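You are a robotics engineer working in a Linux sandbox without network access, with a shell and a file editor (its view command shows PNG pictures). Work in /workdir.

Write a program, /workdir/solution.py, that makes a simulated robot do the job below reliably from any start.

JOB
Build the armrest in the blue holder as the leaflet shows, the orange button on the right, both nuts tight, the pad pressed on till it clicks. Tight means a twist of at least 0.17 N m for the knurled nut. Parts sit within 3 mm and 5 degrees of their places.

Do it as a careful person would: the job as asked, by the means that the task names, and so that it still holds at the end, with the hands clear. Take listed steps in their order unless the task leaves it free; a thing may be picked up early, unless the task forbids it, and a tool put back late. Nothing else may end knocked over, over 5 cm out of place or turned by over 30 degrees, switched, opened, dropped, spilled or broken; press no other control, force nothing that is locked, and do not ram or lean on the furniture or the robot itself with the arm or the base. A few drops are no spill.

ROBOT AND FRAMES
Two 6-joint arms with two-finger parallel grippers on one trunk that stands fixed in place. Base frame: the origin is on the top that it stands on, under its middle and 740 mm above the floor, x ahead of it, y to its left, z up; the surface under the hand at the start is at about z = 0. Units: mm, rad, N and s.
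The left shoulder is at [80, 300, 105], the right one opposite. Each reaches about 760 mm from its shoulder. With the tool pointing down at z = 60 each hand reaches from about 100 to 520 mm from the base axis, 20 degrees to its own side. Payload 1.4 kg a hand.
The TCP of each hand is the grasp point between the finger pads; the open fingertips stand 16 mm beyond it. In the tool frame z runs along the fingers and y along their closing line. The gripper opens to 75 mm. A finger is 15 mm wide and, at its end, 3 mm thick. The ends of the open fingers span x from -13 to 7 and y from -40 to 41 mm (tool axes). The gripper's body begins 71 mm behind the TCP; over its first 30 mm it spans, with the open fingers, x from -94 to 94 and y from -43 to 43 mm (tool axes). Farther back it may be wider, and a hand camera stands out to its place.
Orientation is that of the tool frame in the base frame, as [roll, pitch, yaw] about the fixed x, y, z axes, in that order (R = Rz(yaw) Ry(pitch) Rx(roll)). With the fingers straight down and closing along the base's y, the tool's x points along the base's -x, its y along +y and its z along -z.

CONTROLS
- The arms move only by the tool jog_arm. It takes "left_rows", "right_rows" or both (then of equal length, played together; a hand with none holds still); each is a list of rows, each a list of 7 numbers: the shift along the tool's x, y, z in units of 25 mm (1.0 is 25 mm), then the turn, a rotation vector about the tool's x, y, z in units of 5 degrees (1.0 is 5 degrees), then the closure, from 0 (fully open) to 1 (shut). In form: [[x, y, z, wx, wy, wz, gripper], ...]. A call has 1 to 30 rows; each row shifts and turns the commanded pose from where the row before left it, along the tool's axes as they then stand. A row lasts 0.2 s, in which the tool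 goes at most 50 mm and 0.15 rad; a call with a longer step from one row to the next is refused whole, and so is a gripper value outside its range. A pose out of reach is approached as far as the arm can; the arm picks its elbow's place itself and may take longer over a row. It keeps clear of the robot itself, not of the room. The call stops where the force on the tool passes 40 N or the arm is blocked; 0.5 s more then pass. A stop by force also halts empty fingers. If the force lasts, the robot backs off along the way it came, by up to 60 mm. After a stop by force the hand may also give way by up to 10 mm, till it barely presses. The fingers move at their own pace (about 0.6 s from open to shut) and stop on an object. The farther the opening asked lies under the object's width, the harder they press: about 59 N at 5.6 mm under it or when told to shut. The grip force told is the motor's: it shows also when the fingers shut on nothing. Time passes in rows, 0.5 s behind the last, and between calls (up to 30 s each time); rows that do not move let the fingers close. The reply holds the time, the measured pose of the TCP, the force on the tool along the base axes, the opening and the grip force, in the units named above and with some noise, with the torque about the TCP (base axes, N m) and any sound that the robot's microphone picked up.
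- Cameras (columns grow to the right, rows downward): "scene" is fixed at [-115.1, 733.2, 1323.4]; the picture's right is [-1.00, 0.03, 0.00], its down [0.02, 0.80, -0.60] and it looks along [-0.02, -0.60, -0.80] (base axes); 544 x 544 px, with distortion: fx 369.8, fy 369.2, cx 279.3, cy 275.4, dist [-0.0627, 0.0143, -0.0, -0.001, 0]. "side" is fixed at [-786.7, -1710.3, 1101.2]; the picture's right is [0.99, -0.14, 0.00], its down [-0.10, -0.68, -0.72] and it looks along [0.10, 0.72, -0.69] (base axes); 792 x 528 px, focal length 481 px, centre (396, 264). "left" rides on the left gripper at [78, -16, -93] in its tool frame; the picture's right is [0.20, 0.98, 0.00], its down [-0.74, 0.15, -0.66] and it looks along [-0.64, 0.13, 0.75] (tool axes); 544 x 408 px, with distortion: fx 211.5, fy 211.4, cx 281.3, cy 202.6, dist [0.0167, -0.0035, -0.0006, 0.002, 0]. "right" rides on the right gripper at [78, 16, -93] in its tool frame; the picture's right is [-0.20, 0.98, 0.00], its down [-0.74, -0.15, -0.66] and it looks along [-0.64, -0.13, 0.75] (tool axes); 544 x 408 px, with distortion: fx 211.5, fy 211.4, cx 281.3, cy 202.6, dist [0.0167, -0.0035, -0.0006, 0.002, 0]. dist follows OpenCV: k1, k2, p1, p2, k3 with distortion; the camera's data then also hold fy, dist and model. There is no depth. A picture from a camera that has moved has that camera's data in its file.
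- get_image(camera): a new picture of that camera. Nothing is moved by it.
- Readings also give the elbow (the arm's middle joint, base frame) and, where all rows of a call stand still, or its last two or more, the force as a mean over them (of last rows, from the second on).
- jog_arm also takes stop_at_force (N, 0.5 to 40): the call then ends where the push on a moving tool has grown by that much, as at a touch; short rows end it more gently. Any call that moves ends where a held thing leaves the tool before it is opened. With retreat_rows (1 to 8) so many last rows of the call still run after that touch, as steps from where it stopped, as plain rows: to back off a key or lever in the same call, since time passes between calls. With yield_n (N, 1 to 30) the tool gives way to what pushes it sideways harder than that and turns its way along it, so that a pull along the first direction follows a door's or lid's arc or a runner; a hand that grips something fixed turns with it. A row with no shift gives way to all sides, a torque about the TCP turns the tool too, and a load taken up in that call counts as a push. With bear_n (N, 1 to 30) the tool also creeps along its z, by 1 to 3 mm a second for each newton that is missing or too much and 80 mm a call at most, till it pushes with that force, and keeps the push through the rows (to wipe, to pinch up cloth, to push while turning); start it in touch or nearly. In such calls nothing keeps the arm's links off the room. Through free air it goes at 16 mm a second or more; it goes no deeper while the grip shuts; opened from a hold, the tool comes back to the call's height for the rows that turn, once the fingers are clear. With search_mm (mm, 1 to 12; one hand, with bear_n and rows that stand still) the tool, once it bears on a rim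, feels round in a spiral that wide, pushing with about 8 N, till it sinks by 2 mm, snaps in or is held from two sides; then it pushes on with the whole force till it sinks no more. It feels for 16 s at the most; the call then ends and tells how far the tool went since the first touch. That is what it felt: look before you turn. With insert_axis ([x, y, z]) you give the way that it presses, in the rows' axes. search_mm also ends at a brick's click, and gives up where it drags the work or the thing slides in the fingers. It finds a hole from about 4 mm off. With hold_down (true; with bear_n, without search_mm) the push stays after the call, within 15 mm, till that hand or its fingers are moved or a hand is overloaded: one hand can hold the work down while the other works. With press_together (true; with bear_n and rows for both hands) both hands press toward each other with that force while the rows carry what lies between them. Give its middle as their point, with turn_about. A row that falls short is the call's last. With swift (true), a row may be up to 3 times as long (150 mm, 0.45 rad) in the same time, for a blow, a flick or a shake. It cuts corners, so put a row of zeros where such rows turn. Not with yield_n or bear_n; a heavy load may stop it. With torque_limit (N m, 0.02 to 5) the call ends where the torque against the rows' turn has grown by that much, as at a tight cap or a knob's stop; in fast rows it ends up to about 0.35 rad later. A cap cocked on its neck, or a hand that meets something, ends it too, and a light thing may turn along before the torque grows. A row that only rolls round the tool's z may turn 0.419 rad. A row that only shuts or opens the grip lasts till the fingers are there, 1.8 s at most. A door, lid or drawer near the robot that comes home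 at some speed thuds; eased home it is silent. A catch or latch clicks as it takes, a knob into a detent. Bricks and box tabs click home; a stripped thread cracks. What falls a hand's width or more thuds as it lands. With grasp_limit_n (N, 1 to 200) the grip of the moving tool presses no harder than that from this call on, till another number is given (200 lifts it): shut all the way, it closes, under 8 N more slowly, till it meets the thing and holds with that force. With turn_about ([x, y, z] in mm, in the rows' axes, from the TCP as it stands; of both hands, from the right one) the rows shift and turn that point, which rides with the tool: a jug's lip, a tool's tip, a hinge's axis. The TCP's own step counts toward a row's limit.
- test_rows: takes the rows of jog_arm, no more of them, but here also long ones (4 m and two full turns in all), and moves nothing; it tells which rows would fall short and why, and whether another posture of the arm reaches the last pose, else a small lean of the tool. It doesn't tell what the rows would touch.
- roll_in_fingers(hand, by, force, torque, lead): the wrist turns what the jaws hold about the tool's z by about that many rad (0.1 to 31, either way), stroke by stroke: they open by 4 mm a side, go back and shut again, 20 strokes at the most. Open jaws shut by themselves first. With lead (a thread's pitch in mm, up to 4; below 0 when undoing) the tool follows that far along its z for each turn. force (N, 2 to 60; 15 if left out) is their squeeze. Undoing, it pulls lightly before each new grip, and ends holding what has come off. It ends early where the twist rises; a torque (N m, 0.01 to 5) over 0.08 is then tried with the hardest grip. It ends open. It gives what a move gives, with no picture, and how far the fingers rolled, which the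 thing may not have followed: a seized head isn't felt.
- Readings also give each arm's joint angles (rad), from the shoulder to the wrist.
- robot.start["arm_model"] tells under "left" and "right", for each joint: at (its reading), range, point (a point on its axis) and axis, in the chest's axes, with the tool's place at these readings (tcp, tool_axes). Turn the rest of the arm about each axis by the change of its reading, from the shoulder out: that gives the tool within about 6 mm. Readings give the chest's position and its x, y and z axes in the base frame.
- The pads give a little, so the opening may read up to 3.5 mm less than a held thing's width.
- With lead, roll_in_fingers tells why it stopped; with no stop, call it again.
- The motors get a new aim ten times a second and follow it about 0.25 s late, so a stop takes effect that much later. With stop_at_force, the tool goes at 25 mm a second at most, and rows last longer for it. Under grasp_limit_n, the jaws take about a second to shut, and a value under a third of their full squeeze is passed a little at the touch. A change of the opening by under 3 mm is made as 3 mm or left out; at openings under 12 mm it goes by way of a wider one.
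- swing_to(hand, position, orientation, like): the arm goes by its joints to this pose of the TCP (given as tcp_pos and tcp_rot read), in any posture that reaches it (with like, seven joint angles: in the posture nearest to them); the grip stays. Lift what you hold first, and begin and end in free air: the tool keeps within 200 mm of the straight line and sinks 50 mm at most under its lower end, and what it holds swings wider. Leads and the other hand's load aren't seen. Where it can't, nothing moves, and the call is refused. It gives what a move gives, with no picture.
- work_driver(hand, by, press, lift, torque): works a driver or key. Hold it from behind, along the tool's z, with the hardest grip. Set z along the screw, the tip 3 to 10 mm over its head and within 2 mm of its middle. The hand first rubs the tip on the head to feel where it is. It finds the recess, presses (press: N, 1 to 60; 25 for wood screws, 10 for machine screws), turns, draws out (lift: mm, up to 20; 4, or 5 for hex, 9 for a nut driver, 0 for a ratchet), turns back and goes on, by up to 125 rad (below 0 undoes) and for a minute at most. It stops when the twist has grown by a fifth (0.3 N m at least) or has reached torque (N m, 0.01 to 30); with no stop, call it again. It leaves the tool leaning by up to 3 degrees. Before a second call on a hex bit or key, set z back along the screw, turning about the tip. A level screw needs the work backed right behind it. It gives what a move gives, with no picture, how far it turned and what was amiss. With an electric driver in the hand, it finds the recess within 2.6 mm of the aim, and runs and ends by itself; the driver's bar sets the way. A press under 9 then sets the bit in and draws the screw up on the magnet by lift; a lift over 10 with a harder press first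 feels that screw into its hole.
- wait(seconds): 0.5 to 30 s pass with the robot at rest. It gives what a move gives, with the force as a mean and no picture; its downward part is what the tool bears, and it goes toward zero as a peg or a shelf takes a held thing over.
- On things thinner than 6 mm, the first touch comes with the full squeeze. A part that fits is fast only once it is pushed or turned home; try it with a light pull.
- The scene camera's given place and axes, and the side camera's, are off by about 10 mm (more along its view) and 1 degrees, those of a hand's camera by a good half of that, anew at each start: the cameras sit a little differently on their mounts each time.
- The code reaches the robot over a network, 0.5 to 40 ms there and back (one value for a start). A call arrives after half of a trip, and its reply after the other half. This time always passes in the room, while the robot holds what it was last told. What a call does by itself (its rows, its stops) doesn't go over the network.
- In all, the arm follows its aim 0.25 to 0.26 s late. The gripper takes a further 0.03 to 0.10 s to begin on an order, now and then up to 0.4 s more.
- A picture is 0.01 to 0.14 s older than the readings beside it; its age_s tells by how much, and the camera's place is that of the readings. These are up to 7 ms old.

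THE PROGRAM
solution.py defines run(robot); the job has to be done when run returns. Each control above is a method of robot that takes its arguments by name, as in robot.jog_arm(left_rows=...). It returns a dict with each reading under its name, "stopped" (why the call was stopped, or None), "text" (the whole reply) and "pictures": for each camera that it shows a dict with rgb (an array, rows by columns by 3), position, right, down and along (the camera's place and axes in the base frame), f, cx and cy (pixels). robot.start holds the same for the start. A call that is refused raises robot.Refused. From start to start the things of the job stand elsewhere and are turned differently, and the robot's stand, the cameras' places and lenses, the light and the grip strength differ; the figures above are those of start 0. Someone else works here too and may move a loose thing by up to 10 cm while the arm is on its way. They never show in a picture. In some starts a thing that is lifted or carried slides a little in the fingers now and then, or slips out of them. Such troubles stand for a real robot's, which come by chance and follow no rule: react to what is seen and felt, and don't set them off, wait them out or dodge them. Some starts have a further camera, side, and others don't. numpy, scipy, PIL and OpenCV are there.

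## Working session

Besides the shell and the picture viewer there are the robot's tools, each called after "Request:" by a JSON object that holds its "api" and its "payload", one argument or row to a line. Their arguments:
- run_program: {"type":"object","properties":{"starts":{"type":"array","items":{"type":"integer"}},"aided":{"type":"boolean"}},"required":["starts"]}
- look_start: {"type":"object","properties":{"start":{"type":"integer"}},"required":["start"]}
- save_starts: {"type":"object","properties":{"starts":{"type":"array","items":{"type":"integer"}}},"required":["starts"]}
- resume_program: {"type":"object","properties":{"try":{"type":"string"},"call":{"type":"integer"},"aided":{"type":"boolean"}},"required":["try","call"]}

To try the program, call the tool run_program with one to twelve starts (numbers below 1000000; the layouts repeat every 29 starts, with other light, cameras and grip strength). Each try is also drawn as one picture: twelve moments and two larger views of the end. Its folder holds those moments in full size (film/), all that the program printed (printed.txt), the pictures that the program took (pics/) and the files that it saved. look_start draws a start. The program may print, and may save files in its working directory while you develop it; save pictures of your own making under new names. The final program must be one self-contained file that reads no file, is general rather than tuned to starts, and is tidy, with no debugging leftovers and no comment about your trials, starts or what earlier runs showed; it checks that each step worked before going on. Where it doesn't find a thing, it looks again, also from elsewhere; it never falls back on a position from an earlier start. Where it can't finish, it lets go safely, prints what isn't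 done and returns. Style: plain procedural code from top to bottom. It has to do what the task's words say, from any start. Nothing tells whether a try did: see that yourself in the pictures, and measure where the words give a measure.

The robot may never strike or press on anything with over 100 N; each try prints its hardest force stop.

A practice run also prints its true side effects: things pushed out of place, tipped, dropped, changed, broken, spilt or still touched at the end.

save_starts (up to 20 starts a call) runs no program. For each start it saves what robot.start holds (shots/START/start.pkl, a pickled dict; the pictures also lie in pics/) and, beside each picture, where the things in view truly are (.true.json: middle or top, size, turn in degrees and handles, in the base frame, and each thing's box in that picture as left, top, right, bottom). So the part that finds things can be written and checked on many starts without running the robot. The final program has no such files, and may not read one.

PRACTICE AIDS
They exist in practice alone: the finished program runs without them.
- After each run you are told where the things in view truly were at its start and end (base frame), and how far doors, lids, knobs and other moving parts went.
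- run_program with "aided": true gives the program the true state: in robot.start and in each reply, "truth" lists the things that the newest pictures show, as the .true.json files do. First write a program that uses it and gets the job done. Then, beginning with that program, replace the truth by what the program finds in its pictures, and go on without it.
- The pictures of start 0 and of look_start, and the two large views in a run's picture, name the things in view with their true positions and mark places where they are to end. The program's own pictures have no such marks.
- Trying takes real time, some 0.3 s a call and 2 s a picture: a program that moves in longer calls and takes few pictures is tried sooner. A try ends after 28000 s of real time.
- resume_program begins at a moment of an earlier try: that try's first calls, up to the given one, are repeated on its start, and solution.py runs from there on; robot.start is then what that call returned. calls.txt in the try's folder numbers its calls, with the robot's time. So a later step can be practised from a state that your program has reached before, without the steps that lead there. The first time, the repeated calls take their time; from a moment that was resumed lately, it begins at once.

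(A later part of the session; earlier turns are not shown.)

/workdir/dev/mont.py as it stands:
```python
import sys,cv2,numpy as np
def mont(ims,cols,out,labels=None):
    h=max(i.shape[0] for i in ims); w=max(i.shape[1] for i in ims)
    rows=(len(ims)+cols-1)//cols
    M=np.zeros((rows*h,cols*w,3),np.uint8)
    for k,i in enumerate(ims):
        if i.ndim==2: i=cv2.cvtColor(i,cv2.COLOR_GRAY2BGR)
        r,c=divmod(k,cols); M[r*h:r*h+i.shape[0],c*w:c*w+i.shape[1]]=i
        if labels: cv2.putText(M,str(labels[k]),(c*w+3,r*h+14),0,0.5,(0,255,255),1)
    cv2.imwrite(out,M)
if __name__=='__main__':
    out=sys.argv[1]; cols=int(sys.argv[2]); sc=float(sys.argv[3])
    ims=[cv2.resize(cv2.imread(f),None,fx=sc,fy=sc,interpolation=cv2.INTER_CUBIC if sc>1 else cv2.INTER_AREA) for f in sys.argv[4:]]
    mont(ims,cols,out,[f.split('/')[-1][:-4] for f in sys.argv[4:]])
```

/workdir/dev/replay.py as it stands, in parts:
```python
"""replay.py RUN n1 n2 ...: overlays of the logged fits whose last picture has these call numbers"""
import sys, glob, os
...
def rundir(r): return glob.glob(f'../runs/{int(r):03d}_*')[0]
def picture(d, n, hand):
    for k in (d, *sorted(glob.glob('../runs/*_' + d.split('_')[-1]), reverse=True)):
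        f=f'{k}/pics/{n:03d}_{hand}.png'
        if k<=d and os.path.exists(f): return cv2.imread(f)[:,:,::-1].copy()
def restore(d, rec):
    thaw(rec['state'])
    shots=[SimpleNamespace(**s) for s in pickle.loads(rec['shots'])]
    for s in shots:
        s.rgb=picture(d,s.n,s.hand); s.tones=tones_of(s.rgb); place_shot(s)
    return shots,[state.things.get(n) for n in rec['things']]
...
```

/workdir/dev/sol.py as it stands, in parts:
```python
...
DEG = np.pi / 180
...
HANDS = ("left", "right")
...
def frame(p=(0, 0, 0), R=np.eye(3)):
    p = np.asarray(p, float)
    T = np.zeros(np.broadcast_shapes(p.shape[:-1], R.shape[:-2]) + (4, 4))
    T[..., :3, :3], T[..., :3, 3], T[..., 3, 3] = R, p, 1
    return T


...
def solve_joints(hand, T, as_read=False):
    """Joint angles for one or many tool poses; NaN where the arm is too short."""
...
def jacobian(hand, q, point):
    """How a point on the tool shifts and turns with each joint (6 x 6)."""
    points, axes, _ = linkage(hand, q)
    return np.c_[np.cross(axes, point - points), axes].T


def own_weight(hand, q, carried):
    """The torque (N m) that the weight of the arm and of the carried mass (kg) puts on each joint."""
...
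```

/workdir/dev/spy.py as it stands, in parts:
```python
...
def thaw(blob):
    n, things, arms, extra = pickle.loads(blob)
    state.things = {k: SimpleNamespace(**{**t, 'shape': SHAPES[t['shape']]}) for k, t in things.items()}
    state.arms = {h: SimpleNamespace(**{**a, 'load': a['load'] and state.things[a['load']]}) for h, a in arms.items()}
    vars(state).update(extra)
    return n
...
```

View /workdir/view/a.png

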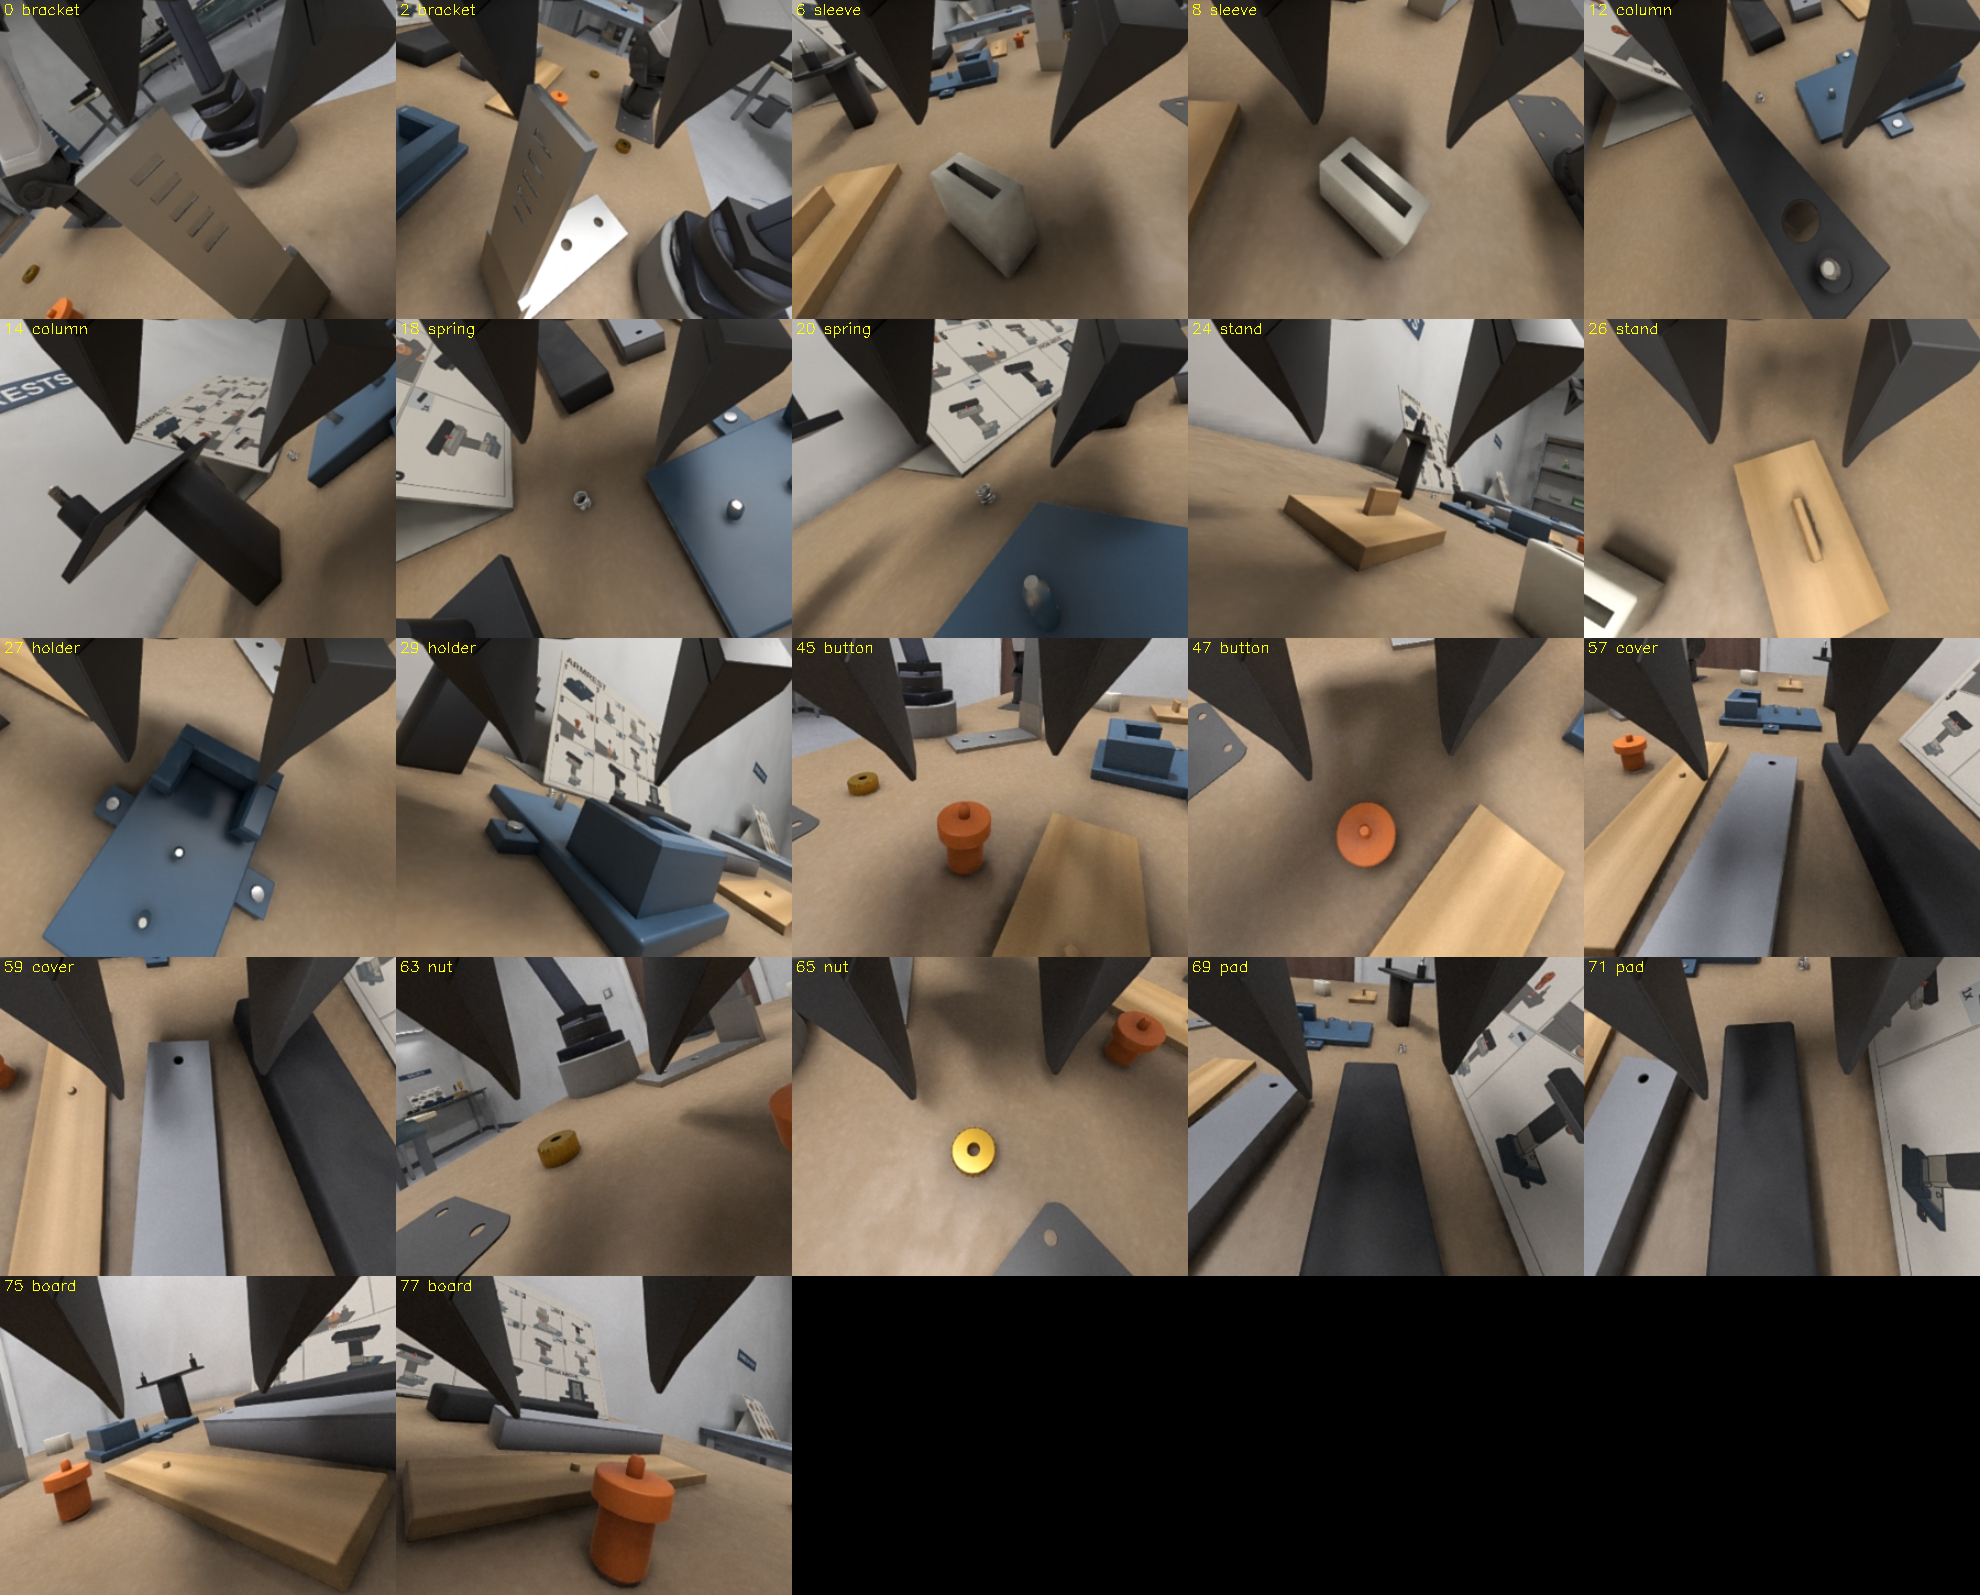

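```bash
cd /workdir && ls runs/015_start0/pics | grep png | tr '\n' ' '; sed -n '1,16p' runs/015_start0/calls.txt
```

```text
000_left.png 000_right.png 000_scene.png 000_side.png 006_right.png 009_right.png 016_right.png 020_right.png 034_left.png 037_left.png 044_left.png 048_left.png 049_right.png 051_left.png 052_right.png 055_left.png 056_right.png 058_left.png 059_right.png 061_left.png 062_right.png 064_left.png 065_right.png 067_left.png 068_right.png 070_left.png 071_right.png 074_left.png 075_right.png 077_left.png 078_right.png 080_left.png 081_right.png 083_left.png 084_right.png 086_left.png 087_right.png 089_left.png 090_right.png 093_left.png 094_right.png 096_left.png 097_right.png 099_left.png 100_right.png 102_left.png 103_right.png 105_left.png 106_right.png 108_left.png 109_right.png 112_left.png 113_right.png 115_left.png 116_right.png 118_left.png 119_right.png 121_left.png 122_right.png 1 1.2 s jog_arm
2 2.3 s jog_arm
3 5.1 s jog_arm
4 10.0 s jog_arm
5 10.0 s get_image
6 11.7 s jog_arm
7 11.7 s get_image
8 12.9 s jog_arm
9 13.8 s jog_arm
10 14.7 s jog_arm
11 15.8 s jog_arm
12 17.5 s jog_arm
13 17.5 s get_image
14 24.2 s jog_arm
15 26.7 s jog_arm
16 26.7 s get_image
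```

```bash
cd /workdir/dev && python - <<'E'
s=open('replay.py').read()
a=s.index('def picture'); b=s.index('def restore')
s=s[:a]+'''_P={}
def picture(d, n, hand):
    if d not in _P:
        calls=[x['n'] for x in pickle.load(open(d+'/log.pkl','rb'))[0] if x['name']=='get_image']
        files=sorted([f for f in glob.glob(d+'/pics/*.png') if int(os.path.basename(f).split('_')[0])>0], key=lambda f:int(os.path.basename(f).split('_')[0]))
        _P[d]=dict(zip(calls[::-1],files[::-1]))
    assert hand in _P[d][n]
    return cv2.imread(_P[d][n])[:,:,::-1].copy()
'''+s[b:]
open('replay.py','w').write(s)
E
python replay.py 15 35 39 42 108
```

```text
(no output)
```

View /workdir/view/a.png

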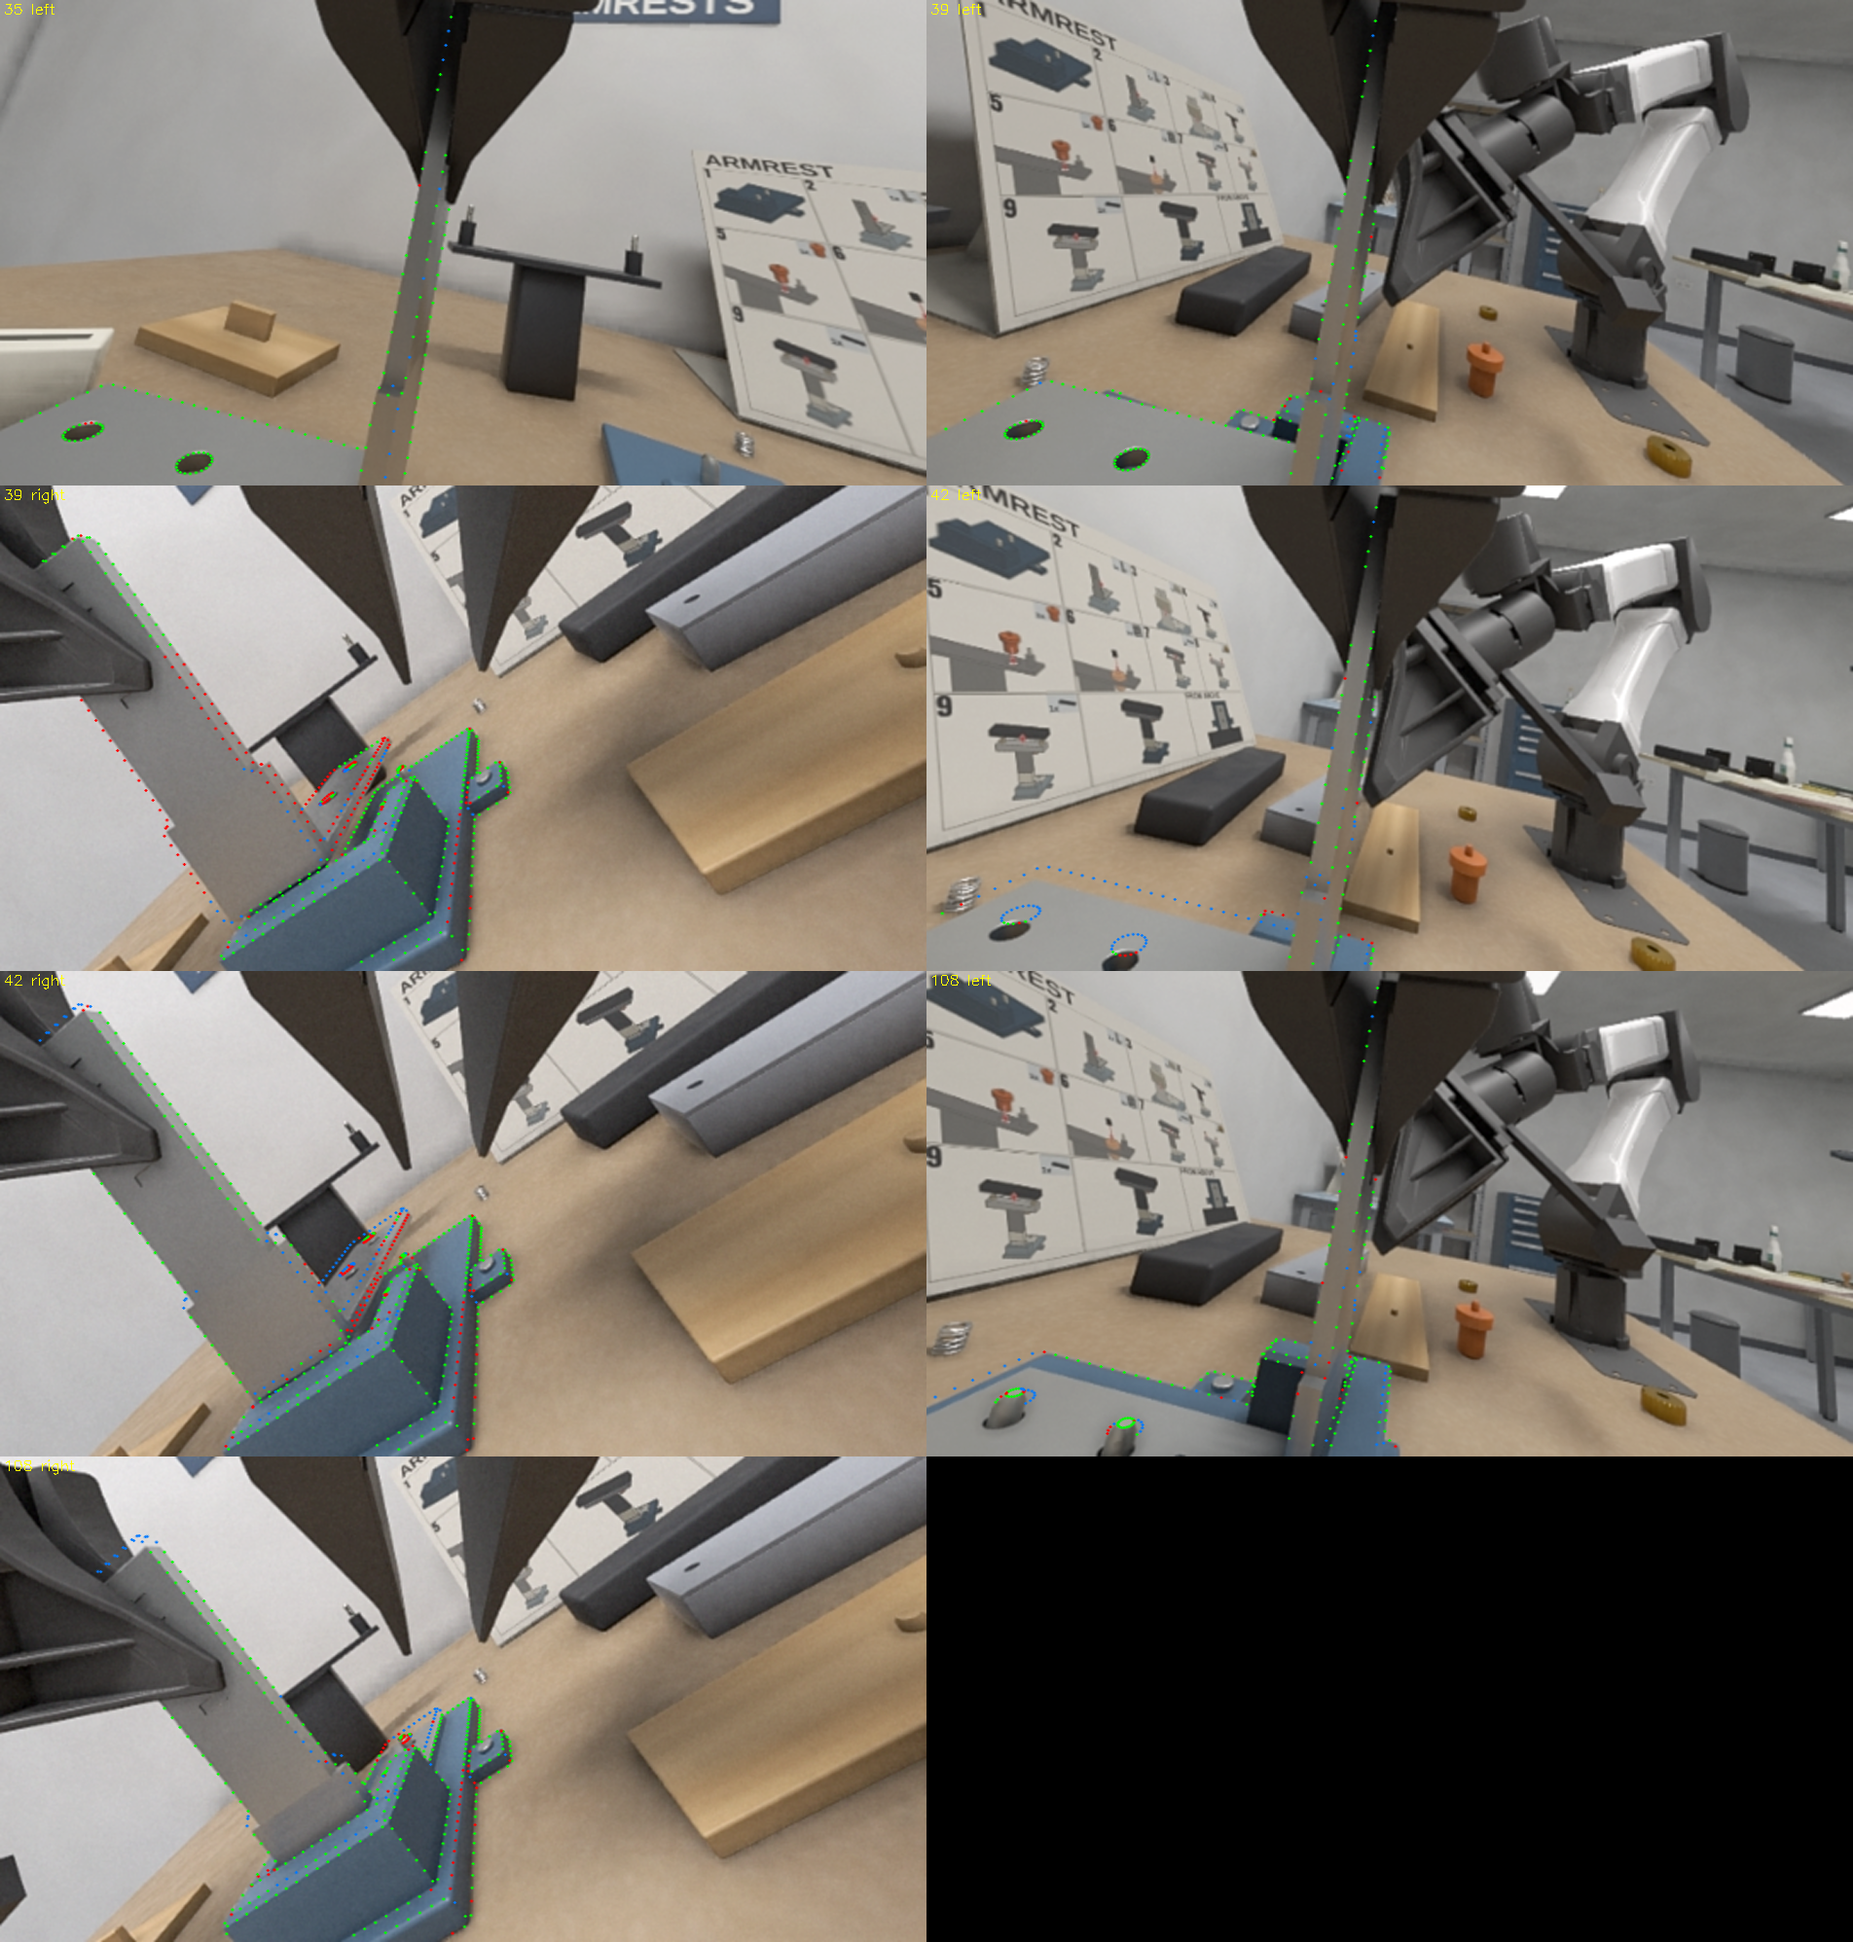

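```bash
cd /workdir/dev && cat > t.py <<'E'
exec(open('replay.py').read().split("if __name__")[0])
d=rundir(15); L,F=pickle.load(open(d+'/log.pkl','rb'))
thaw(F[0]['state'])
d0=pickle.load(open('../shots/0/start.pkl','rb'))
cmd={h:frame(d0[h+'_tcp_pos'],Rotation.from_euler('xyz',d0[h+'_tcp_rot']).as_matrix()) for h in HANDS}
X=[];Y=[]
for x in L:
    if x['name']!='jog_arm': continue
    for h in HANDS:
        rows=x['kw'].get(h+'_rows')
        if not rows: continue
        for r in rows: cmd[h]=cmd[h]@frame(np.array(r[:3])*25,Rotation.from_rotvec(np.array(r[3:6])*5*DEG).as_matrix())
        r=x['r']; T=frame(r[h+'_tcp_pos'],Rotation.from_euler('xyz',r[h+'_tcp_rot']).as_matrix())
        m=solve_joints(h,T,True); c=solve_joints(h,cmd[h],True)
        tau=jacobian(h,m,T[:3,3]).T@np.r_[np.array(r[h+'_ft_force'])/1e3,r[h+'_ft_torque']]
        X.append(c-m);Y.append(tau)
        if x['n']<50 or x['n']>98: print(x['n'],h[0],len(rows),'m',m,'c-m',((c-m)*1e3).round(0),'tau',tau,'F',r[h+'_ft_force'],r[h+'_width'],r[h+'_gripper_force'], 'per kg',(own_weight(h,m,1)-own_weight(h,m,0))[1:5])
X=np.array(X);Y=np.array(Y)
for j in range(6): print(j,np.polyfit(X[:,j],Y[:,j],1),np.corrcoef(X[:,j],Y[:,j])[0,1])
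print(L[36]['r']['text'])
E
python t.py
```

```text
1 l 3 m [0.01 0.09 1.36 1.35 1.55 0.02] c-m [  2.   0. -21.  17.   4.   0.] tau [ 0.28  0.54  1.21  0.67 -0.13  0.02] F [-2.8, -0.8, -3.4] 75.1 0.1 per kg [2.9  2.71 0.41 0.04]
2 r 3 m [0.01 0.1  1.28 1.42 1.56 0.02] c-m [ 1.  1.  8. -5. -1. -0.] tau [ 0.03 -1.05 -1.62 -0.83 -0.04  0.03] F [2.6, 0.2, 4.7] 75.1 0.2 per kg [2.87 2.64 0.4  0.02]
3 l 10 m [-0.91 -0.42  1.32  1.26  1.59  0.03] c-m [-20.  13. -23. -23. -28. -16.] tau [ 0.57  1.26  2.07  1.31 -0.36  0.11] F [1.7, -2.2, -5.8] 75.1 0.1 per kg [2.17 3.24 1.74 0.01]
4 r 22 m [ 0.98  0.21  1.45  1.37  0.78 -1.48] c-m [  6.  21.  -2.  -4. -25. -15.] tau [-0.08 -0.73 -0.66 -0.03 -0.1   0.06] F [0.2, 0.2, 2.6] 23.8 0.1 per kg [3.19 2.67 0.23 0.84]
6 r 6 m [ 1.05  0.2   1.56  1.21  0.77 -1.4 ] c-m [  7.  14.  12. -16. -23.   9.] tau [-0.57 -1.1  -1.16 -0.3   0.03 -0.05] F [1.6, 0.2, 3.5] 23.8 0.1 per kg [3.29 2.78 0.31 0.85]
8 r 3 m [ 1.08  0.2   1.6   1.13  0.77 -1.35] c-m [  4. -14.   3.  -5. -23.   2.] tau [-1.74 -0.57 -1.96 -1.35  0.47 -0.28] F [5.7, 3.6, 2.5] 23.8 0.1 per kg [3.34 2.82 0.35 0.85]
9 r 2 m [ 1.08  0.21  1.59  1.15  0.77 -1.36] c-m [  1.  -2. -25.  15.  -4.  -6.] tau [0.87 0.96 1.37 0.58 0.   0.11] F [-2.7, -1.1, -3.2] 23.8 0.1 per kg [3.33 2.81 0.33 0.85]
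10 r 2 m [ 1.06  0.2   1.59  1.15  0.75 -1.37] c-m [-10.   1.  -7.   2. -24. -15.] tau [ 0.85  0.31  0.37  0.15 -0.13  0.08] F [-2.3, 0.8, -0.9] 23.8 0.1 per kg [3.32 2.81 0.33 0.88]
11 r 1 m [ 1.06  0.2   1.6   1.14  0.75 -1.37] c-m [ -9.   2. -10.  10. -23. -15.] tau [ 0.18 -0.27 -0.73 -0.5  -0.03 -0.09] F [-0.1, 2.3, 0.9] 5.8 58.9 per kg [3.34 2.82 0.35 0.88]
12 r 6 m [ 1.06  0.21  1.45  1.28  0.75 -1.39] c-m [ -8.  -1. -44.  16. -45.   4.] tau [1.62 2.79 4.2  1.82 0.46 0.19] F [-5.8, -5.6, -10.8] 5.8 59.1 per kg [3.35 2.82 0.37 0.88]
14 r 30 m [1.16 0.35 1.09 1.23 1.85 0.52] c-m [  9.   2. -52. -32.   6.  34.] tau [-0.61  3.48  4.98  3.17  0.19 -0.45] F [-3.0, -9.9, -11.7] 5.8 59.2 per kg [ 3.92  3.04  0.73 -0.23]
15 r 10 m [1.4  0.51 1.03 1.23 2.29 1.1 ] c-m [  4.   1. -24. -49.  63.  23.] tau [-0.33  1.6   1.26  0.5  -0.14 -0.27] F [0.9, -0.5, -3.2] 5.8 59.4 per kg [ 4.27  3.    0.62 -0.74]
17 r 5 m [1.4  0.51 1.16 1.09 2.36 1.12] c-m [  6. -12.  -5. -50.  68.   9.] tau [ 0.66  0.41 -0.25 -0.39 -0.38 -0.06] F [-0.1, 2.8, -0.2] 5.8 59.3 per kg [ 4.34  3.07  0.63 -0.83]
18 r 2 m [1.4  0.51 1.15 1.09 2.38 1.12] c-m [  8. -22. -23. -52.  70.   2.] tau [ 0.07  2.25  1.5   0.3  -0.49 -0.08] F [0.2, 0.6, -4.7] 5.8 59.0 per kg [ 4.34  3.07  0.62 -0.86]
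19 r 2 m [1.4  0.51 1.16 1.09 2.38 1.12] c-m [  0. -20. -27. -53.  69.   3.] tau [ 0.26  2.25  1.33  0.15 -0.57 -0.09] F [0.2, 1.5, -4.5] 5.8 59.1 per kg [ 4.33  3.07  0.62 -0.86]
20 r 2 m [1.4  0.51 1.15 1.09 2.38 1.12] c-m [  1. -25. -18. -65.  74.  -1.] tau [-0.47  2.97  2.92  1.33 -0.5  -0.27] F [-0.2, -3.7, -6.9] 5.8 58.9 per kg [ 4.34  3.07  0.62 -0.86]
21 r 3 m [1.4  0.51 1.17 1.06 2.39 1.11] c-m [ -7. -41.  17. -67.  58.  -2.] tau [ 2.08  0.05 -1.41 -1.36 -0.76  0.23] F [-1.7, 7.4, 1.1] 5.8 59.6 per kg [ 4.36  3.1   0.64 -0.87]
22 r 2 m [1.4  0.51 1.18 1.06 2.39 1.11] c-m [ -1.   0. -11.  -1.  11.   5.] tau [-0.38  0.69  1.42  0.94 -0.05 -0.13] F [-0.7, -4.5, -2.5] 5.8 59.4 per kg [ 4.37  3.1   0.65 -0.87]
23 r 1 m [1.4  0.51 1.17 1.06 2.39 1.11] c-m [-1. -1. -9. -3. 11.  2.] tau [-0.2   0.75  1.16  0.78 -0.12 -0.2 ] F [-0.5, -2.8, -1.9] 23.8 0.1 per kg [ 4.37  3.1   0.65 -0.87]
24 r 4 m [1.47 0.52 1.04 1.25 2.42 1.2 ] c-m [  8.   7. -12.  16.  21.  10.] tau [-1.53  1.39  2.7   2.05 -0.06 -0.42] F [0.9, -8.7, -4.9] 23.8 0.0 per kg [ 4.23  2.94  0.55 -0.92]
25 r 23 m [-0.87 -0.4   1.29  1.15  1.62  0.02] c-m [  2.   1.  -1.  -9.  -6. -14.] tau [ 0.85 -0.94 -1.43 -0.77 -0.52  0.2 ] F [2.7, 2.2, 4.5] 23.8 0.0 per kg [ 2.36  3.39  1.92 -0.02]
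26 l 16 m [ 1.38 -0.33  2.23  1.17  2.58  1.49] c-m [ 6. 10. 20. 11. 24. 20.] tau [-0.22 -0.37 -0.67 -0.14  0.32  0.02] F [1.6, -0.2, 2.1] 24.1 0.0 per kg [ 1.73  2.57  0.11 -1.16]
28 l 5 m [ 1.26 -0.31  2.31  0.97  2.58  1.33] c-m [ -3.   3.  21. -14.  27.   0.] tau [ 0.42 -0.52 -0.77 -0.06 -0.06  0.02] F [-2.0, -0.7, 2.8] 24.1 0.0 per kg [ 1.86  2.67  0.24 -1.15]
30 l 3 m [ 1.22 -0.33  2.35  0.87  2.57  1.26] c-m [-11. -15.  18. -20.  -5. -17.] tau [ 1.42 -0.59 -1.96 -0.99 -0.36  0.27] F [-2.6, -5.7, 2.9] 24.1 0.0 per kg [ 1.93  2.77  0.35 -1.13]
31 l 2 m [ 1.22 -0.33  2.35  0.86  2.57  1.25] c-m [-1.  1. -1. 10. 31.  9.] tau [-0.02  0.08  0.08 -0.04 -0.16  0.01] F [0.5, 0.0, -0.5] 24.1 0.0 per kg [ 1.94  2.79  0.37 -1.13]
32 l 2 m [ 1.22 -0.33  2.35  0.88  2.59  1.27] c-m [-3. -4.  2.  9. 21.  2.] tau [-0.22  0.33  0.62  0.16 -0.16 -0.05] F [0.8, 0.9, -1.7] 24.1 0.0 per kg [ 1.92  2.76  0.34 -1.15]
33 l 1 m [ 1.22 -0.33  2.35  0.87  2.58  1.26] c-m [-1. -2.  1. 12. 24.  8.] tau [ 0.46 -0.14 -0.67 -0.49 -0.14  0.13] F [0.1, -2.1, 0.3] 5.8 58.8 per kg [ 1.92  2.77  0.35 -1.15]
34 l 6 m [ 1.22 -0.35  2.24  1.01  2.58  1.26] c-m [ -7. -25. -45.  16.  46. -12.] tau [-0.18  1.78  2.7   0.13 -1.02  0.2 ] F [0.8, 0.2, -10.2] 5.8 58.9 per kg [ 1.92  2.83  0.36 -1.14]
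36 l 30 m [ 0.65 -0.16  2.09  0.49  0.88 -0.53] c-m [-10.  -5.  -4. -98. -52. -32.] tau [ 0.33  0.48  0.7   0.51 -0.1   0.31] F [-1.2, -0.4, -0.7] 5.8 58.8 per kg [3.17 3.62 1.16 0.63]
37 r 16 m [ 0.77 -0.7   2.7   0.12  1.68  0.67] c-m [ 10.  11.  13. -46.  10.  13.] tau [-0.72 -0.42 -1.46 -0.81  0.42 -0.06] F [4.4, 0.5, 2.0] 23.8 0.1 per kg [2.61 4.28 1.85 0.03]
40 l 2 m [ 0.64 -0.14  2.08  0.45  0.81 -0.56] c-m [ -4.  -2. -14. -86. -46. -23.] tau [0.36 1.35 1.7  0.85 0.05 0.3 ] F [-1.2, -0.2, -3.3] 5.8 59.0 per kg [3.22 3.61 1.16 0.69]
43 l 2 m [ 0.65 -0.14  2.08  0.45  0.81 -0.56] c-m [ -4.   4. -16. -91. -54. -22.] tau [0.16 0.61 1.67 1.25 0.03 0.45] F [-3.0, 2.5, -1.2] 5.8 58.5 per kg [3.22 3.61 1.15 0.69]
46 l 2 m [ 0.65 -0.14  2.09  0.44  0.8  -0.56] c-m [ -2.   4. -17. -84. -50. -27.] tau [0.15 0.45 1.09 0.84 0.06 0.34] F [-2.0, 1.3, -0.7] 5.8 59.4 per kg [3.23 3.61 1.16 0.7 ]
49 l 2 m [ 0.65 -0.14  2.09  0.44  0.8  -0.56] c-m [ -3. -15. -16. -87. -57. -34.] tau [-0.42  0.84  0.35  0.12  0.35  0.21] F [1.8, -1.0, -1.2] 5.8 58.7 per kg [3.23 3.61 1.16 0.69]
100 l 2 m [ 0.65 -0.13  2.15  0.35  0.78 -0.56] c-m [ -3. -15. -14. -85. -34. -13.] tau [-0.07  1.05  0.57  0.13  0.15  0.17] F [1.5, -1.6, -2.2] 5.8 58.9 per kg [3.26 3.61 1.18 0.69]
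103 l 5 m [ 0.65 -0.11  2.2   0.26  0.78 -0.55] c-m [   7.   12.   13. -115.   -5.   -6.] tau [-1.06 -2.36 -1.78 -0.08  0.18  0.03] F [-0.4, 4.7, 7.9] 5.8 59.1 per kg [3.28 3.58 1.2  0.69]
106 l 3 m [ 0.65 -0.11  2.21  0.25  0.78 -0.55] c-m [  10.   10.   21. -131.   -2.    1.] tau [-1.22 -2.51 -2.04 -0.2   0.12  0.  ] F [0.3, 5.0, 8.4] 5.8 58.9 per kg [3.28 3.59 1.21 0.68]
109 l 3 m [ 0.65 -0.11  2.21  0.25  0.78 -0.55] c-m [  12.   10.   19. -127.    0.    2.] tau [-1.82 -2.36 -1.92 -0.18  0.38 -0.14] F [1.6, 6.5, 8.0] 5.8 59.3 per kg [3.27 3.59 1.21 0.69]
0 [-72.11  -0.07] -0.6080047021540468
1 [-51.18   0.35] -0.5000795874286618
2 [-83.79  -0.19] -0.8929281970092058
3 [-1.8   0.25] -0.10682150846647046
4 [-5.31 -0.05] -0.6329692817077112
5 [-11.33   0.02] -0.7599884621847518
t: 62.0
left_tcp_pos: [281.5, 21.6, 150.8]
left_tcp_rot: [-3.019, 0.956, 1.752]
left_ft_force: [0.1, -0.4, -0.7]
left_ft_torque: [0.21, 0.29, 0.15]
left_width: 5.8
left_gripper_force: 59.1
left_joint angles: [0.644, -0.162, 0.0, 2.087, 0.485, 0.876, -0.532]
left_elbow: [42.0, 313.9, 366.0]
right_tcp_pos: [259.7, -95.3, 101.8]
right_tcp_rot: [2.4, 0.778, 2.864]
right_ft_force: [4.4, 0.5, 2.0]
right_ft_torque: [-0.1, 0.06, 0.09]
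right_width: 23.8
right_gripper_force: 0.1
right_joint angles: [0.764, -0.695, 0.0, 2.7, 0.12, 1.677, 0.667]
right_elbow: [-48.1, -403.0, 307.9]
right joints allow a turn about the tool's z of: [1.396, -2.967]
chest position: [-0.1, -0.0, 105.0]
chest axes: [[1.0, 0.0, 0.0], [0.0, 1.0, 0.0], [0.0, 0.0, 1.0]]
```

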